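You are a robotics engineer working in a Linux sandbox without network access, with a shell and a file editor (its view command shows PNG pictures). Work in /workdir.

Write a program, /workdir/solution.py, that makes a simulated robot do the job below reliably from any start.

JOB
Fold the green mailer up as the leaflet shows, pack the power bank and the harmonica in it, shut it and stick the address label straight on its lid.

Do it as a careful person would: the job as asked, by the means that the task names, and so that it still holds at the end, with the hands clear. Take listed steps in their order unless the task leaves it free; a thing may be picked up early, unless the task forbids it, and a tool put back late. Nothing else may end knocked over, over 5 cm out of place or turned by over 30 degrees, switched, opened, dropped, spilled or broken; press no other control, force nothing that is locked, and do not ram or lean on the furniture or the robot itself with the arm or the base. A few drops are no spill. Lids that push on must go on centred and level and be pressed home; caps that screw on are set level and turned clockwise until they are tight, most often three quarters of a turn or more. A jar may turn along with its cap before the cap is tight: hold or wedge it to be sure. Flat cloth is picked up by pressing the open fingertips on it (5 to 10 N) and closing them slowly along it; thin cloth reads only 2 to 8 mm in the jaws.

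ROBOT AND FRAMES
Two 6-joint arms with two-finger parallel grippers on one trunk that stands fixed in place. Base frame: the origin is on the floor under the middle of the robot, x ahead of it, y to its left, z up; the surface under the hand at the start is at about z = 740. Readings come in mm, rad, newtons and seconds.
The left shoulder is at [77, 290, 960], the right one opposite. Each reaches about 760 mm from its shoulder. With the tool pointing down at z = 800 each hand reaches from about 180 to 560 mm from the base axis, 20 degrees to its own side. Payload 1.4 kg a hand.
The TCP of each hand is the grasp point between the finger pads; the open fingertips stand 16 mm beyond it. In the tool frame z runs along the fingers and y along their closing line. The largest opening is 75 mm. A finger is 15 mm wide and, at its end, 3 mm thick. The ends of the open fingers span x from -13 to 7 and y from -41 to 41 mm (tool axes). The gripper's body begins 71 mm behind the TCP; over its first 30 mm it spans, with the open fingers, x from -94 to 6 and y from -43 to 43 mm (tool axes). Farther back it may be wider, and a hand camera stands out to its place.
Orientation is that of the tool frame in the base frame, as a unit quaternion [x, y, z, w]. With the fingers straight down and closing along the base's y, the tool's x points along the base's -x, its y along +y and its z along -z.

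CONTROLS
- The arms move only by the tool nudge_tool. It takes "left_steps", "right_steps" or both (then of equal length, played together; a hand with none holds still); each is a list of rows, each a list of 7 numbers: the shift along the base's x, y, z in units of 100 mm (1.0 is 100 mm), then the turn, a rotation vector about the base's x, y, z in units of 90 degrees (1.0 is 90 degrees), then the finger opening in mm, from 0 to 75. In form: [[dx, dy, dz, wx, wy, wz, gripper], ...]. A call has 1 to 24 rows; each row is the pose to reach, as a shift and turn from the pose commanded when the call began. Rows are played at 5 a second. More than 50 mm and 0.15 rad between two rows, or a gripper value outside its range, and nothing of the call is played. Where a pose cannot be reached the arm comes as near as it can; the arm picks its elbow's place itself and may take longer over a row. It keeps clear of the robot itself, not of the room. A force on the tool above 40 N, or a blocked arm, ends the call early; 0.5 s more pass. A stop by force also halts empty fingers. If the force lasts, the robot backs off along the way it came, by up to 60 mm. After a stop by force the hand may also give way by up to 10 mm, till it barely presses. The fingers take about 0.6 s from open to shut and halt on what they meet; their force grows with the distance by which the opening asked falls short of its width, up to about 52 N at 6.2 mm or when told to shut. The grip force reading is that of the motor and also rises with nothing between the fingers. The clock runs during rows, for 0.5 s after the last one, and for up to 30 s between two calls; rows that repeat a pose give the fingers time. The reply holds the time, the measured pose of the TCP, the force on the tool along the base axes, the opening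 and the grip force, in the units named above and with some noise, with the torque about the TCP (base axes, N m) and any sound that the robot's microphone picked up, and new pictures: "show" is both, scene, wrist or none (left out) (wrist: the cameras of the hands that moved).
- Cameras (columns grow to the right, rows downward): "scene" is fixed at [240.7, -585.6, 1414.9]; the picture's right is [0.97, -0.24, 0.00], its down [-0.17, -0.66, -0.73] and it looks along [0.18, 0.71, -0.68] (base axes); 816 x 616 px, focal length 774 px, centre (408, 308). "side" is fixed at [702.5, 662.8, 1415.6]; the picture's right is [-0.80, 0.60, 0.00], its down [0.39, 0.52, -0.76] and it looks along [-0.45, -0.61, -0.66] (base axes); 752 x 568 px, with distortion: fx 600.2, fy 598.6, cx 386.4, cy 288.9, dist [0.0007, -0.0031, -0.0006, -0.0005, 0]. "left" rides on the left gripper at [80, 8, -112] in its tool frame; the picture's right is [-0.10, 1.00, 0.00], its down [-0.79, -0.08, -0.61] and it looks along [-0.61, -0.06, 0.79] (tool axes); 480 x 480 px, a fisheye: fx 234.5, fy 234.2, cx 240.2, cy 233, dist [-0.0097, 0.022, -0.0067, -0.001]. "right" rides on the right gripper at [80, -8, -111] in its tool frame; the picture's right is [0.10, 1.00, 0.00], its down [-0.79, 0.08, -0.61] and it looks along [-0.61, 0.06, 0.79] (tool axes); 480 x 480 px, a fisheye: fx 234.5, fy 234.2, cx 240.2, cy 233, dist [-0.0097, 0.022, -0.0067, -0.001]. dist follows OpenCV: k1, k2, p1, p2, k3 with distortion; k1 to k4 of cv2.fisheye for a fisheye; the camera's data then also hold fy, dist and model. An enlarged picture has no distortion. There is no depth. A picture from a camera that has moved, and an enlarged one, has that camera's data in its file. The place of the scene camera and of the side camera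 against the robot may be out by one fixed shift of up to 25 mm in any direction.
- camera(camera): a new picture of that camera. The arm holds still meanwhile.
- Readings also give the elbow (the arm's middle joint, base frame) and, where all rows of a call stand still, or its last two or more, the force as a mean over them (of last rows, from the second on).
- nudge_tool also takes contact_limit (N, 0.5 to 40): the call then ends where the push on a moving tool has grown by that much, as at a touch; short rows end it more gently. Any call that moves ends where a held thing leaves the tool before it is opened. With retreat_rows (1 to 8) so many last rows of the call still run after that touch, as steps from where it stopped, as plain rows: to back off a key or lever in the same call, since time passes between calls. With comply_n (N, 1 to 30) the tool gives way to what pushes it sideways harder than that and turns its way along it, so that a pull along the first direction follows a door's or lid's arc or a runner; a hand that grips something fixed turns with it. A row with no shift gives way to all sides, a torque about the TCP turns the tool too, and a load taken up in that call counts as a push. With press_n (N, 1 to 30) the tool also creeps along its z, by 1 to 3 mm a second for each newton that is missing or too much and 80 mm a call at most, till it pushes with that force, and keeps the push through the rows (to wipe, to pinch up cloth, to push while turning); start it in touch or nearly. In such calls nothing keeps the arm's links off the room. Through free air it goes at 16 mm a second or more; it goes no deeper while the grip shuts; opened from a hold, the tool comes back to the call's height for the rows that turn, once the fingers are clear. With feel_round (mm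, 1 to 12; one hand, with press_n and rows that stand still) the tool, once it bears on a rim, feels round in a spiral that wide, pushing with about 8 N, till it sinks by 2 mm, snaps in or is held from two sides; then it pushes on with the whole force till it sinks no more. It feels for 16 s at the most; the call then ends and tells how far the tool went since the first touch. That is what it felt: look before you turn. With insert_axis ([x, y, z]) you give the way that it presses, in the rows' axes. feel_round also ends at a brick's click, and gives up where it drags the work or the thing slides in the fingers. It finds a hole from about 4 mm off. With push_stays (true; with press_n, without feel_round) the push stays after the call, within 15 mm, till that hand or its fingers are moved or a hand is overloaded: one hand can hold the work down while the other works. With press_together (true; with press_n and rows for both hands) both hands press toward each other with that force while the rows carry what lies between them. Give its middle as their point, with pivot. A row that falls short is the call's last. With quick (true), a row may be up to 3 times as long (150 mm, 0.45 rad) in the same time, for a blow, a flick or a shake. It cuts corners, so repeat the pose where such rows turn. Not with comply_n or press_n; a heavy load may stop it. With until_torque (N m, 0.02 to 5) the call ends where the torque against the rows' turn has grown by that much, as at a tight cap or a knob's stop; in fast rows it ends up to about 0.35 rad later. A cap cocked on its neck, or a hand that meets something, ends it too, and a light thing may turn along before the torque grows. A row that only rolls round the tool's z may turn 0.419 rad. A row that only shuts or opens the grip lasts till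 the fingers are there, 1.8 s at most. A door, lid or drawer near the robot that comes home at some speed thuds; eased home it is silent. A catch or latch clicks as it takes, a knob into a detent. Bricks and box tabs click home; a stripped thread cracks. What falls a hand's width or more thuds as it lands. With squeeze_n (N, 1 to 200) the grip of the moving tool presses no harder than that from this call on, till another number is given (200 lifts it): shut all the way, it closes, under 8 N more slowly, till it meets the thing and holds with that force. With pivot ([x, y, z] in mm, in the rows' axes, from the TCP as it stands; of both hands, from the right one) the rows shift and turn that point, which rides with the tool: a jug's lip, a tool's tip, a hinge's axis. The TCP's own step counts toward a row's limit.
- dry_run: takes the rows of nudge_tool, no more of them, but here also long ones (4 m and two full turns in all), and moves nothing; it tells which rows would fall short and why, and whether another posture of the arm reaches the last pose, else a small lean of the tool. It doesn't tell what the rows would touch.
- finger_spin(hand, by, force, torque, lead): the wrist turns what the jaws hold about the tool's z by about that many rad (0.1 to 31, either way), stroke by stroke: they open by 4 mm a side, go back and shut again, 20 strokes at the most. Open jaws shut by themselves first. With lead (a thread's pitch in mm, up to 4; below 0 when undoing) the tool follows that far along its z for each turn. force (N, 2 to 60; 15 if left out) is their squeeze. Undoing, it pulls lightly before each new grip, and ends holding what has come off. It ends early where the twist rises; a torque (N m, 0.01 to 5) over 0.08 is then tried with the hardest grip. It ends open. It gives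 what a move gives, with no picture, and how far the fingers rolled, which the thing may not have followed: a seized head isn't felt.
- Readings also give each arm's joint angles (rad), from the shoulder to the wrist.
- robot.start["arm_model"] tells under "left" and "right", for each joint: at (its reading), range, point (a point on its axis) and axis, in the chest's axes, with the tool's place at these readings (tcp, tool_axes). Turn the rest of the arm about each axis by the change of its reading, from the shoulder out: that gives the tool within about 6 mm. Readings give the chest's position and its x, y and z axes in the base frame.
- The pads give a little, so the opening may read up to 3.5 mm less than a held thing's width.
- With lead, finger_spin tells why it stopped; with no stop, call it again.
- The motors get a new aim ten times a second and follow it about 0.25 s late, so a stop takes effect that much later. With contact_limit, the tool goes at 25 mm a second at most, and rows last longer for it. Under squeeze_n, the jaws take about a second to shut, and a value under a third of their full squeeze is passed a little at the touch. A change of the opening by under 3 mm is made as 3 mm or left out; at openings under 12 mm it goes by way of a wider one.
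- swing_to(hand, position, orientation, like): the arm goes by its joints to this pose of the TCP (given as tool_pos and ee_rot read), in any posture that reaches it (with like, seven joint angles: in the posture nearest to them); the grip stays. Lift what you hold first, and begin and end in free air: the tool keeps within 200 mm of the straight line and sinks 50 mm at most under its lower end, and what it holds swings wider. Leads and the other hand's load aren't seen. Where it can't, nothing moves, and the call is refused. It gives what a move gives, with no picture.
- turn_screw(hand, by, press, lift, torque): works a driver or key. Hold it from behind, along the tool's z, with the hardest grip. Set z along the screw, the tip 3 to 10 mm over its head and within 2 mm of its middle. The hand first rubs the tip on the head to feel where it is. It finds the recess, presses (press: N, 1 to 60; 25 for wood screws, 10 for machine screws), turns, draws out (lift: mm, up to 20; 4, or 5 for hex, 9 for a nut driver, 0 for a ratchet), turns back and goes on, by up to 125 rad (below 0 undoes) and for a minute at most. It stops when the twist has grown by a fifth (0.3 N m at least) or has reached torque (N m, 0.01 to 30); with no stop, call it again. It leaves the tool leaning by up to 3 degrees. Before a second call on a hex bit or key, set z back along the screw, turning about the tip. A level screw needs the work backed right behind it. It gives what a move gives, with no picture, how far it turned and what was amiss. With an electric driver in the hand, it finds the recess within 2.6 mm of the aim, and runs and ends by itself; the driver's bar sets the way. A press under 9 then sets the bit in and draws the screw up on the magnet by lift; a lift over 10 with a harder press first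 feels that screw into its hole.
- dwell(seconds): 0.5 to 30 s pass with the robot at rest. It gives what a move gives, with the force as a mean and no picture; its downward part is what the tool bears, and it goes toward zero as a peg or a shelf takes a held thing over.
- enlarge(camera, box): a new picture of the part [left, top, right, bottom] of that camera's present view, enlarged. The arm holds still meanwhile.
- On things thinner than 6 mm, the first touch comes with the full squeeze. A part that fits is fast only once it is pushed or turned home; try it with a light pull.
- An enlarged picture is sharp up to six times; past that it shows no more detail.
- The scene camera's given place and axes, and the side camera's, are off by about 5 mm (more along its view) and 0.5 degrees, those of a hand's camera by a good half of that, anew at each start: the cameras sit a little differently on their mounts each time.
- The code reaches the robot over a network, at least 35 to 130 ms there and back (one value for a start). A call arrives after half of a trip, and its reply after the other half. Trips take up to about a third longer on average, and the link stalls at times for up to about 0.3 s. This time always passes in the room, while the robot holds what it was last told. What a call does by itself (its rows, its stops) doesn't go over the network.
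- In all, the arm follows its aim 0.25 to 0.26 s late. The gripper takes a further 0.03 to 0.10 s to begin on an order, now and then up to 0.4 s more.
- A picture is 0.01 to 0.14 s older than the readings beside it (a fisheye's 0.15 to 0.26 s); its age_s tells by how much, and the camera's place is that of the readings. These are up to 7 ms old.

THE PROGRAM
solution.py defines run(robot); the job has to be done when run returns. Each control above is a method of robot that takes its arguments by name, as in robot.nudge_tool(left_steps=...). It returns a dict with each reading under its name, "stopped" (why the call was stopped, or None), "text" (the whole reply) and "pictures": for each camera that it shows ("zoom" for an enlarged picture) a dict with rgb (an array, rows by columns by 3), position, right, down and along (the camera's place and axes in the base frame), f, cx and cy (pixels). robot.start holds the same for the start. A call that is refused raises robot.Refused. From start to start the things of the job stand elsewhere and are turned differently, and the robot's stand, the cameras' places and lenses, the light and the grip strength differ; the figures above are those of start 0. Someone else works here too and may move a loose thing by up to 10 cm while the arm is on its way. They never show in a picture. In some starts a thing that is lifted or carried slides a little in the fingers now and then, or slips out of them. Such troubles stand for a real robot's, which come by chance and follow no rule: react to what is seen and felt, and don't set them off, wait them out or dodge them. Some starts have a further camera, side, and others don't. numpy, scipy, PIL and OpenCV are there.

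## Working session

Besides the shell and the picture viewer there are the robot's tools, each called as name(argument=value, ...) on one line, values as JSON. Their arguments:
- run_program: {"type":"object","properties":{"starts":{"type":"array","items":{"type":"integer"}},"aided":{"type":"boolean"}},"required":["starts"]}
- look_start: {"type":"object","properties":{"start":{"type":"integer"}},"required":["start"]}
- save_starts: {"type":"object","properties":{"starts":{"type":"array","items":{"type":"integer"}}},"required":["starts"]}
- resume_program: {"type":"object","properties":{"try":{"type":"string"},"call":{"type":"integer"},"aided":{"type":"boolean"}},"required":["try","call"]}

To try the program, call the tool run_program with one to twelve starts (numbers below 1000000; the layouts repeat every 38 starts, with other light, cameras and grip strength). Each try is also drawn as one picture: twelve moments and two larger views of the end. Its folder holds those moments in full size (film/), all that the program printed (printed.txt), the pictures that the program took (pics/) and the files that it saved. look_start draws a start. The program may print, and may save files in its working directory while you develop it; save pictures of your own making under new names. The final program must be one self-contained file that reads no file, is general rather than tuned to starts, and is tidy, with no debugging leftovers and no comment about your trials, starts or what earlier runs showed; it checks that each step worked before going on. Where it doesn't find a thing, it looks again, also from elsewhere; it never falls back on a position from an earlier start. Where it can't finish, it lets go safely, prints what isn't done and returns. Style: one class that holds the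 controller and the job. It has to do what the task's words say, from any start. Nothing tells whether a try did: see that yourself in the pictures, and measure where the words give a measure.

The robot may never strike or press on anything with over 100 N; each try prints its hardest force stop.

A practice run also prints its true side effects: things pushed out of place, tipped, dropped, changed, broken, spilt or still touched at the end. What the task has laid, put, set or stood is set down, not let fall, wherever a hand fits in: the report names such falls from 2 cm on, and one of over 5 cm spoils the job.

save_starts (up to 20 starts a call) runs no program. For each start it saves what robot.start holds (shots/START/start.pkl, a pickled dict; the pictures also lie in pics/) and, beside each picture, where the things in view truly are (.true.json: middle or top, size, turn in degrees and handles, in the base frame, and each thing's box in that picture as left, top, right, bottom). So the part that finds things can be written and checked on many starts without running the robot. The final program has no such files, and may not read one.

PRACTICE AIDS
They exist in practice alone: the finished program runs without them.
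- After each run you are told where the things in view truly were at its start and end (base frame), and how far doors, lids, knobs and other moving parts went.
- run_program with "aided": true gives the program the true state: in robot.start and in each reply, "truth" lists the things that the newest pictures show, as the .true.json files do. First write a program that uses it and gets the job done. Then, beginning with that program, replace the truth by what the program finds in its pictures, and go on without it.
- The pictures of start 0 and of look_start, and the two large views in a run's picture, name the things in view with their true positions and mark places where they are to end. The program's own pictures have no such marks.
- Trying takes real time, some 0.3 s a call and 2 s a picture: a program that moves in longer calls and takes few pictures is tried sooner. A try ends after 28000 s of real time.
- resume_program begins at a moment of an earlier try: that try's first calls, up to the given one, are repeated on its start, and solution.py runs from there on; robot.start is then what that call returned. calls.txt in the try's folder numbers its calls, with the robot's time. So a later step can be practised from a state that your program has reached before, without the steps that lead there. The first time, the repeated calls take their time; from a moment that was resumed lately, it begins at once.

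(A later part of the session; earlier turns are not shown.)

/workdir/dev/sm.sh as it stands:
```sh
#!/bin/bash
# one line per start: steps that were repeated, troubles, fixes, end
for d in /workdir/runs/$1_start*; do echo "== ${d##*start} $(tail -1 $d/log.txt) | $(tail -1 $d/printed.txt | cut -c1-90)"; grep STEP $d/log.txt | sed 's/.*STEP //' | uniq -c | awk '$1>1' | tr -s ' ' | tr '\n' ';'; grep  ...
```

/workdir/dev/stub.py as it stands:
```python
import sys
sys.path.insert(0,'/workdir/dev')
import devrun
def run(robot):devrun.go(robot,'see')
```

```bash
cd /workdir; bash dev/sm.sh 072 | cut -c1-150 | grep -v '^$'; awk '/STEP fold the tuck/{p=1} p' runs/072_start162/log.txt | grep -v "^    " | sed -E 's/,?[LR]wing:9[0-9]//g' | cut -c1-150 | head -64
```

```text
== 152 END 724 1297.2 | The mailer is folded, packed, shut and labelled.
== 154 END 765 1314.2 | The mailer is folded, packed, shut and labelled.
== 156 END 811 1443.3 | The mailer is folded, packed, shut and labelled.
== 158 END 776 1360.5 | The mailer is folded, packed, shut and labelled.
 2 fold the left wing;
== 160 END 758 1312.2 | The mailer is folded, packed, shut and labelled.
== 162 END 777 1362.2 | Stopped: could not shut the lid. Not done: shutting the lid, labelling.
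 3 shut the lid;
== 163 END 724 1324.3 | The mailer is folded, packed, shut and labelled.
== 171 END 804 1454.4 | The mailer is folded, packed, shut and labelled.
#47 t96 draw in harmonica 105;#47 t96 TROUBLE the right hand has no room at [ 683.0 -235.0  782.0];
== 174 END 760 1368.6 | The mailer is folded, packed, shut and labelled.
#22 t48 draw in power bank 105;#30 t73 TROUBLE the left hand cannot reach [668.0 343.0 853.0];#62 t136 draw in power bank 120;
== 177 END 909 1597.0 | The mailer is folded, packed, shut and labelled.
 2 pack the harmonica; 3 stick the label on;#22 t48 draw in power bank 90;#713 t1261 TROUBLE the right hand cannot reach [ 573.0 -531.0  887.0];
== 178 END 757 1310.8 | The mailer is folded, packed, shut and labelled.
== 185 END 838 1522.4 | The mailer is folded, packed, shut and labelled.
#611 t1078 STEP fold the tuck flap
#616 taken 2.3 err [-0.5 -5.2 -1.5] {tuck:24,lid:-2} box(0, 15, 0, 0)
#617 tuck (-5, 50, 2) err [ 2.5 -3.3  2.3] {tuck:46} box(0, 15, 0, 0)
#618 tuck (-22, 88, 4.5) err [1.3 2.2 0.3] {tuck:86,lid:-15} box(0, 15, 0, 0)
#619 tuck (-40, 116, 6) err [ 0.2  2.2 -0.8] {,tuck:115,lid:-33} box(0, 15, 0, 0)
#620 tuck (-52, 130, 6) err [-0.5  2.7 -2.3] {,tuck:129,lid:-47} box(-1, 15, 0, 0)
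#621 tuck (-15, 85, 0) err [-1.4 -1.1  1.2] {tuck:85,lid:-14} box(0, 15, 0, 0)
#622 tuck (10, 64, -1) err [-0.7 -2.3 -0.1] {tuck:64,lid:9} box(0, 15, 0, 0)
#623 tuck (0, 62, 0) err [-0.2  0.7  2.4] {tuck:63,lid:-2} box(0, 15, 0, 0)
#626 tuck free err [-0.1  0.1  4.5] {tuck:63,lid:-2} box(-1, 15, 0, 0)
#628 see [392.0  97.4 -89.2] moved [0.8 1.1 0.1] {tuck:58,Rwing:89} 0.94 [89] ERR [-14.0   0.4  -0.0] 
#628 t1110 STEP crease the lid
#635 see [391.0  94.0 -89.6] moved [-1.1 -3.4 -0.4] {tuck:58} 0.95 [117, 95] ERR [-13.0  -2.0   0.1] 
#641 lid drawn err [ 3.1 -3.3 -5.1] {tuck:67,lid:71} box(-2, 13, 0, 0)
#643 lid free err [ 2.4 -0.6  0.9] {,tuck:66} box(-2, 13, 0, 0)
#647 see [389.9  93.7 -89.7] moved [-1.0 -0.2 -0.0] {lid:37,tuck:65} 0.90 [117, 93] ERR [-14.1  -2.3   0.1] TRUE{'lid': 31}
#647 t1144 STEP shut the lid
#654 lid drawn err [-0.3  0.2  0.7] {tuck:75,lid:51} box(-2, 15, 0, 0)
#660 lid held err [ 1.6 -3.0 -2.7] {tuck:66,lid:58} box(-3, 12, 0, 0)
#667 tuck in err [ 7.9 -1.6 -4.2] {tuck:95,lid:68} box(1, 24, 6, 0)
#668 both 59 err [12.1 -1.4 -9.7] {tuck:77,lid:82} box(0, 24, 6, 0)
#668 both 59 err [  1.0  -3.8 -10.0] {tuck:77,lid:82} box(0, 24, 6, 0)
#669 both 67 err [11.8  1.8  0.4] {tuck:67,lid:85} box(0, 24, 6, 0)
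#669 both 67 err [ 2.7 -4.3 -9.6] {tuck:67,lid:85} box(0, 24, 6, 0)
#670 held err [ 2.4 -2.9 -7.7] {tuck:66,lid:85} box(0, 24, 6, 0)
#671 tuck left err [0.7 3.6 1.7] {lid:85,tuck:61} box(-5, 6, 10, 0)
#677 lid down err [12.2 -9.4  6.6] {lid:87,tuck:32} box(-5, 6, 10, 0)
#679 lid down err [12.0 -9.7  6.6] {tuck:30,lid:87} box(-5, 6, 10, 0)
#681 lid free err [-0.1 -0.4 -1.8] {,lid:52} box(-5, 6, 10, 0)
#691 see [382.2  96.0 -80.3] moved [-7.8  2.2  9.4] {lid:54,tuck:50} 0.91 [70, 69, 87, 56] ERR [-13.8  -3.0  -0.1] 
#691 t1217 STEP shut the lid
#698 lid drawn err [ 0.8 -1.3 -1.5] {tuck:54,lid:54} box(-1, 14, 0, 0)
#702 lid held err [  4.4 -10.0  -8.7] {lid:75,tuck:54} box(-2, 11, 0, 0)
#705 tuck in err [-2.4  2.4  3.1] {lid:76,tuck:54} box(-2, 11, 0, 0)
#706 both 59 err [ 7.9 -2.9 -6.8] {lid:86,tuck:54} box(-5, 1, 0, 0)
#706 both 59 err [  7.8 -21.2 -12.6] {lid:86,tuck:54} box(-5, 1, 0, 0)
#707 both 67 err [5.7 0.5 3.0] {lid:86,tuck:49} box(-5, 1, 0, 0)
#707 both 67 err [  8.2 -20.2 -11.2] {lid:86,tuck:49} box(-5, 1, 0, 0)
#708 held err [  7.8 -19.2  -9.7] {lid:86,tuck:49} box(-5, 1, 0, 0)
#709 tuck left err [-2.1  4.1  3.4] {lid:86,tuck:49} box(-5, 1, 0, 0)
#715 lid down err [11.3 -9.8  6.6] {lid:87,tuck:36} box(-5, 1, 0, 0)
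#717 lid down err [ 11.3 -10.0   6.5] {lid:87,tuck:34} box(-5, 1, 0, 0)
#719 lid free err [-0.3  0.5 -1.1] {} box(-4, 0, 0, 0)
#729 see [368.1  97.7 -79.7] moved [-14.1   1.7   0.6] {lid:54,tuck:50} 0.93 [76, 39, 88, 52] ERR [-13.9  -2.3   0.0] 
#729 t1282 STEP shut the lid
#734 lid drawn err [-1.3  1.3  2.1] {tuck:53,lid:54} box(0, 14, 0, 0)
#740 lid held err [ 4.5 -7.3 -7.3] {lid:71,tuck:53} box(-1, 11, 1, 0)
#743 tuck in err [-1.7  3.9  6.5] {lid:72,tuck:53} box(-1, 11, 1, 0)
#744 both 59 err [ 9.4 -2.3 -4.7] {lid:86,tuck:53} box(-6, -2, 1, 0)
#744 both 59 err [  9.8 -21.7 -12.3] {lid:86,tuck:53} box(-6, -2, 1, 0)
#745 both 67 err [7.7 2.5 3.7] {lid:86,tuck:52} box(-6, -2, 1, 0)
#745 both 67 err [ 10.5 -21.5 -11.5] {lid:86,tuck:52} box(-6, -2, 1, 0)
#746 held err [  9.8 -19.3  -9.5] {lid:86,tuck:52} box(-6, -2, 1, 0)
#747 tuck left err [-1.5  5.2  4.9] {lid:86,tuck:52} box(-6, -2, 1, 0)
#753 lid down err [12.4 -8.1  6.6] {lid:87,tuck:38} box(-6, -2, 1, 0)
#755 lid down err [12.4 -8.1  6.5] {lid:87,tuck:35} box(-6, -2, 1, 0)
#757 lid free err [0.7 2.1 1.6] {,lid:52} box(-5, -2, 1, 0)
#767 see [351.5 100.1 -79.0] moved [-16.6   2.4   0.7] {lid:55,tuck:49} 0.93 [76, 43, 78, 58] ERR [-13.5  -1.9  -0.2] 
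END 777 1362.2
```

```bash
cd /workdir; ls dev | head -100; grep -n "    def " dev/job.py
```

```text
__pycache__
build.py
c1.py
c2.py
c3.py
c4.py
c5.py
cam.py
core.py
core_v10.py
core_v11.py
core_v8.py
core_v9.py
devrun.py
devtools.py
ed.py
final.py
final_071.py
fits005.pkl
fits007.pkl
flat.py
job.py
job_v10.py
job_v11.py
job_v7.py
job_v8.py
job_v9.py
kin.py
l1.py
l2.py
l3.py
lay.py
leaf.py
m1.py
m2.py
mock.py
mont.py
o1.py
o2.py
opt.py
p1.py
p2.py
p3.py
pv.py
q1.py
q2.py
s1.py
s2.py
s3.py
s4.py
s5.py
s6.py
s7.py
s8.py
sm.sh
stub.py
summ.py
t1.py
t10.py
t11.py
t12.py
t13.py
t2.py
t20.py
t21.py
t3.py
t4.py
t5.py
t6.py
t7.py
t8.py
t9.py
v1.py
v2.py
v3.py
v4.py
44:    def at(self, hand, point, heading, lean_x=0.0, lean_y=0.0):
50:    def toward(self, hand, vector):
53:    def local(self, hand, point=None):
57:    def folded(self, angles):
63:    def creased(self, name, angle):
67:    def ready(self, hand, vantage=READY):
71:    def press(self, hand, pose, force):
78:    def ease(self, hand, *poses, step=12):
85:    def hold(self, hand, point, attitude, force=18, over=75, height=CARD):
90:    def let_go(self, hand, over=75):
94:    def lift(self, hand, edge, y, radius, attitude, angle, radial=6.0):
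96:        def pose(x, z, t=0):
126:    def finger_pose(self, hand, point, attitude, opening, roll=0.0):
132:    def drive(self, hand, row, values, push, most, chunk=4):
148:    def release(self, hand, row, values, push):
154:    def sweep(self, hand, name, on, path, last, push, most, clear, enter=None, leave=None, wait=0):
158:        def row(angle, beside=None, back=0.0):
181:    def above(self, hand, x, y, z, heading, lean_x=0.0, lean_y=0.0):
186:    def park(self, hand):
189:    def upright(self, hand, point):
195:    def loosen(self, shift, angle, folds=()):
201:    def find_blank(self, view):
217:    def survey(self):
232:    def calibrate(self):
243:    def chart(self, views):
263:    def footprint(self, name, margin=0.0):
267:    def spot(self, name, views):
278:    def search(self, name):
291:    def sight(self, hand, name):
302:    def ease_of(self, hand, pose, opening):
309:    def site(self, stage, hand, x, before):
325:    def plan(self):
338:    def route(self, goal):
340:        def path(shift, spin, wait, shares):
345:        def cost(choice):
365:    def touch_points(self, path, points):
376:    def slide(self, path, points, height=CARD, force=7.0):
400:    def bring(self):
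431:    def grasp(self, place, lean, height=TABLE):
435:    def best_grasp(self, name, leans, place=None):
442:    def draw_in(self, name, leans):
464:    def holds(self, hand, name):
467:    def fetch(self, name, leans):
499:    def lay(self, hand, name, pose):
511:    def put_aside(self, name, needed):
540:    def start_back(self, hand):
546:        def pose(x, z=0.0, angle=0.0):
550:        def row(angle):
571:    def sweep_back(self, hand, angle, wait=0):
581:    def start_front(self, hand, place):
585:        def on_lid(angle):
588:        def pose(angle, raised=0.0):
615:    def crease_front(self, hand):
616:        def row(angle):
633:    def crease_ear(self, hand, wall):
643:    def riding(self, name, pose, nominal, actual):
647:    def front_grip(self, hand, angle=90.0):
651:    def take(self, hand, pose, opening=36, thickest=8):
661:    def drop(self, hand):
667:    def take_front(self, hand):
674:    def set_down(self, hand, force=14):
679:    def raise_back(self, hand):
683:        def pose(wall, ear):
693:    def straighten_wing(self, hand):
697:        def pose(angles):
708:    def side_row(self, hand, total, back=0.0):
722:    def carry(self, place, height):
730:    def start_side(self, hand):
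750:    def rolled(self, hand):
754:    def roll_side(self, hand):
773:    def latch(self, hand):
775:        def pose(z):
799:    def seat(self, hand):
801:        def pose(z):
811:    def follow(self, hand):
818:    def pack(self, name):
825:        def beside(out, front, up):
842:    def packed(self, name):
845:    def fold_tuck(self, hand):
847:        def pose(lid, tuck):
866:    def fold_wing(self, hand):
871:        def row(angle, back=0.0):
892:    def tuck_row(self, hand, lid, tuck, out, off=3.0):
898:    def crease_lid(self, hand):
900:        def row(lid, off=3.0):
914:    def shut(self, hand):
918:        def on_lid(key, angle, x, out, attitude, off=2.5):
922:        def bearing(angle, force, off=2.5):
925:        def pressing(angle, off=2.5):
963:    def label_pinch(self, label, slope, flip, y=-27.0, z=0.0):
968:    def label_grip(self, hand):
972:        def ease(slope, flip):
981:    def turn_for_label(self, hand, flip):
983:        def ease(place):
1003:    def take_label(self, hand, slope, flip):
1005:        def label():
1031:    def stick_label(self, hand):
1043:    def lay_label(self, hand, slope, flip):
1047:        def pose(middle, far, over=0.0):
1071:    def see(self):
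1090:    def steady(self, hand=None, how=None):
1110:    def bring_home(self, hand):
1120:    def put_back(self, hand):
1128:    def back_off(self):
1136:    def attempt(self, what, done, action, *arguments, holder=(None, None)):
1153:    def beyond(self, name, angle):
1156:    def fold_walls(self):
1168:    def fold_ears(self, hand):
1173:    def fold_sides(self):
1187:    def pack_things(self):
1191:    def close_lid(self):
1200:    def label_lid(self):
1203:    def find_room(self):
1217:    def run(self):
```

```bash
cd /workdir; sed -n 1,95p dev/job.py; sed -n 120,200p dev/job.py
```

```text
from core import *
import contextlib

WIDTH = {"power bank": 46, "harmonica": 28}
# Where each thing is laid in the mailer (x, y, heading), and how far the hand leans for it.
PACKING = {"power bank": (-45, 3, -90, 27), "harmonica": (36, 0, -135, 32)}
# Where a fingertip pins the mailer down, as for the right hand: the point and the hand's attitude.
PINS = {"middle": ((15, 2), (-15, 16, -12)), "base": ((45, 32), (-25, 28, -10)), "flap": ((195, 0), (-90, 20, -10))}
# Where a hand waits and looks at the mailer, and where it takes a second look.
READY, NEARER = ((235, -40, 140), -80, 15, -15), ((145, -70, 185), -80, 10, -15)
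# The point about which the flat blank turns in the least room.
PIVOT = np.array([0.0, 46.0])
# The room that each stage needs when the right hand does it: left, right, near, far and lowest height, in the mailer's frame.
ROOM = {
    "back": [(-226, 226, -60, 60, 0), (-156, 156, -118, 210, 0), (-90, 90, 210, 286, 0), (156, 275, 95, 225, 0),
             (150, 290, 225, 270, 20), (230, 320, -10, 270, 42), (320, 355, 110, 180, 72)],
    "walls": [(-226, 226, -60, 60, 0), (-160, 160, -118, 170, 0), (-226, 226, 60, 130, 14), (-285, 285, -110, 185, 32),
              (150, 265, 185, 250, 80), (-142, 142, 170, 240, 100)],
    "side": [(-226, 226, -60, 60, 0), (226, 272, -40, 10, 0), (272, 355, -40, 68, 22), (275, 345, -140, -105, 70),
             (-142, 142, 60, 200, 120)],
    "lid": [(-105, 105, -60, 60, 0), (-280, 280, -75, 70, 62), (-142, 142, 60, 200, 120)],
}


def rest_after(most):
    """The angle to which a crease springs back from the furthest that it has been folded."""
    return max(0.0, 0.6 * (most - 13))


def wrapped(angle):
    return (angle + 180) % 360 - 180


def between(angle, table):
    """Interpolates the rows (angle, values...) of a table."""
    table = np.array(table, float)
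    return np.array([np.interp(angle, table[:, 0], column) for column in table[:, 1:].T])


class Job(MailerJob):

    # ---- touching the mailer

    def at(self, hand, point, heading, lean_x=0.0, lean_y=0.0):
        """A fingertip pose given in the mailer's frame as for the right hand, and mirrored for the left."""
        side = SIDE[hand]
        return self.box() @ hold_at(np.multiply(point, [side, 1, 1]), heading if side > 0 else -180 - heading,
                                    side * lean_x, lean_y)

    def toward(self, hand, vector):
        return self.box()[:3, :3] @ np.multiply(vector, [SIDE[hand], 1, 1])

    def local(self, hand, point=None):
        point = self.tip(hand)[:3, 3] if point is None else point
        return apply(inverse(self.box()), point) * [SIDE[hand], 1, 1]

    def folded(self, angles):
        state = self.state.copy()
        for name, angle in angles.items():
            state[FOLD_AT[name]] = angle
        return self.panel_frames(state)

    def creased(self, name, angle):
        self.most[name] = max(self.most[name], angle)
        self.state[FOLD_AT[name]] = rest_after(self.most[name])

    def ready(self, hand, vantage=READY):
        """Takes the hand up and out to its side of the mailer."""
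        self.move(hand, self.at(hand, *vantage), opening=0, step=35, rest=3)

    def press(self, hand, pose, force):
        """Sets the shut fingers down at a pose and bears on it."""
        self.move(hand, frame(UP * 8) @ pose, opening=0, step=15)
        self.settle(hand, 1.5)
        self.play({hand: self.track(hand, [pose], 3, push=-2 * UP) + [(pose, 0, -f * UP) for f in (4, force / 2, force)]}, False)
        self.load[hand] = force

    def ease(self, hand, *poses, step=12):
        """Takes the push off the hand where it is, then goes on through the poses."""
        here = self.goal[hand] = self.tip(hand)
        rows = [(here, self.grip[hand], -self.load[hand] * share * UP) for share in (0.5, 0.15, 0)]
        self.load[hand] = 0
        self.play({hand: rows + self.track(hand, poses, step)}, False)

    def hold(self, hand, point, attitude, force=18, over=75, height=CARD):
        pose = self.at(hand, (*point, height), *attitude)
        self.move(hand, frame(UP * over) @ pose, opening=0)
        self.press(hand, pose, force)

    def let_go(self, hand, over=75):
        self.ease(hand, frame(UP * 15) @ self.tip(hand), frame(UP * over) @ self.goal[hand])
        self.ready(hand)

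    def lift(self, hand, edge, y, radius, attitude, angle, radial=6.0):
        """Raises a flap that lies on the table by the friction of the fingertips on its outer edge."""
                break
            along += 0.7 * np.clip((7 - (reached - before)) / 5, -1, 1)
        x, _, z = self.local(hand)
        self.ease(hand, pose(x + 14, z + 3, reached), pose(x + 30, z + 15, reached), step=7)
        return reached

    def finger_pose(self, hand, point, attitude, opening, roll=0.0):
        """The hand's pose that puts the end of its lower finger's pad at a point."""
        pose = self.at(hand, point, *attitude)
        pose[:3, :3] = turn(self.box()[:3, 0] * roll * DEG) @ pose[:3, :3]
        return pose @ frame([0, opening / 2 * np.sign(pose[2, 1]), 0])

    def drive(self, hand, row, values, push, most, chunk=4):
        """Follows rows (pose, opening, way, side push), pushing along the way as hard as it takes to keep up."""
        parts = np.array_split(values, max(1, len(values) // chunk))
        for part in parts:
            rows = [row(value) for value in part]
            for _ in range(5):
                self.play({hand: [(pose, opening, way * push + side) for pose, opening, way, side in rows]}, False, rest=0)
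                behind = (rows[-1][0][:3, 3] - self.tip(hand)[:3, 3]) @ rows[-1][2]
                self.trace("", hand, part[-1], behind, push)
                if push >= most or behind < 2 and part is parts[-1]:
                    break
                push, rows = np.clip(push + 0.18 * behind, 0, most), rows[-1:]
                if behind < 6 and part is not parts[-1]:
                    break
        return push, behind

    def release(self, hand, row, values, push):
        """Goes back along such rows, easing the push off."""
        shares = np.clip(np.linspace(0.8, -0.3, len(values)), 0, 1)
        self.play({hand: [(pose, opening, (way * push + side) * share)
                          for (pose, opening, way, side), share in zip(map(row, values), shares)]}, False, rest=0)

    def sweep(self, hand, name, on, path, last, push, most, clear, enter=None, leave=None, wait=0):
        """Folds a crease to an angle by pushing on the outside of a panel, and lets it spring back."""
        _, point, axis, _, _ = PANELS[name]

        def row(angle, beside=None, back=0.0):
            frames = self.folded({name: angle})
            x, y, off, *attitude = between(angle, path)
            place = apply(frames[on], [(beside or x) * SIDE[hand], y, -off])
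            way = np.cross(frames[name][:3, :3] @ axis, place - apply(frames[name], point))
            pose = self.at(hand, self.local(hand, place), *attitude) @ frame([0, 0, -back])
            pose[2, 3] = max(pose[2, 3], TABLE + 5)
            return pose, 0, unit(way), 0

        first = self.fold(name) - clear
        self.move(hand, frame(UP * 70) @ row(first, enter, 10)[0], opening=0)
        self.move(hand, row(first, enter)[0], row(first)[0], step=10, free=False, rest=0)
        push, _ = self.drive(hand, row, np.linspace(first, last, int((last - first) / 4))[1:], push, most)
        if wait:
            self.robot.dwell(seconds=wait)
        self.trace("swept", hand)
        self.creased(name, last - 3)
        first = self.fold(name) - clear
        self.release(hand, row, np.linspace(last, first, 12), push)
        self.move(hand, row(first, leave)[0], row(first, leave, 60)[0], step=15, free=False)

    # ---- finding things

    def above(self, hand, x, y, z, heading, lean_x=0.0, lean_y=0.0):
        """A fingertip pose given in the base frame as for the left hand, and mirrored for the right."""
        side = -SIDE[hand]
        return hold_at((x, side * y, z), side * heading, lean_x, side * lean_y)

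    def park(self, hand):
        self.move(hand, self.above(hand, 290, 340, 950, 180), step=40, rest=3)

    def upright(self, hand, point):
        """The pose in which a hand most easily points down at a place."""
        out = np.subtract(point[:2], self.model[hand]["point"][0, :2])
        lean = -unit(out) * np.interp(np.linalg.norm(out), [340, 620], [0, 30]) + [np.interp(point[0], [235, 330], [24, 0]), 0]
        return hold_at(point, 180 + 0.5 * np.arctan2(out[1], out[0]) / DEG, *lean)

    def loosen(self, shift, angle, folds=()):
        """Lets the estimate allow for the mailer's having moved, and for its folds' having changed."""
        self.spread[BOX_AT, BOX_AT] += np.diag([shift, shift, angle]) ** 2
        for name, change in dict(folds).items():
            self.spread[FOLD_AT[name], FOLD_AT[name]] += change ** 2
```

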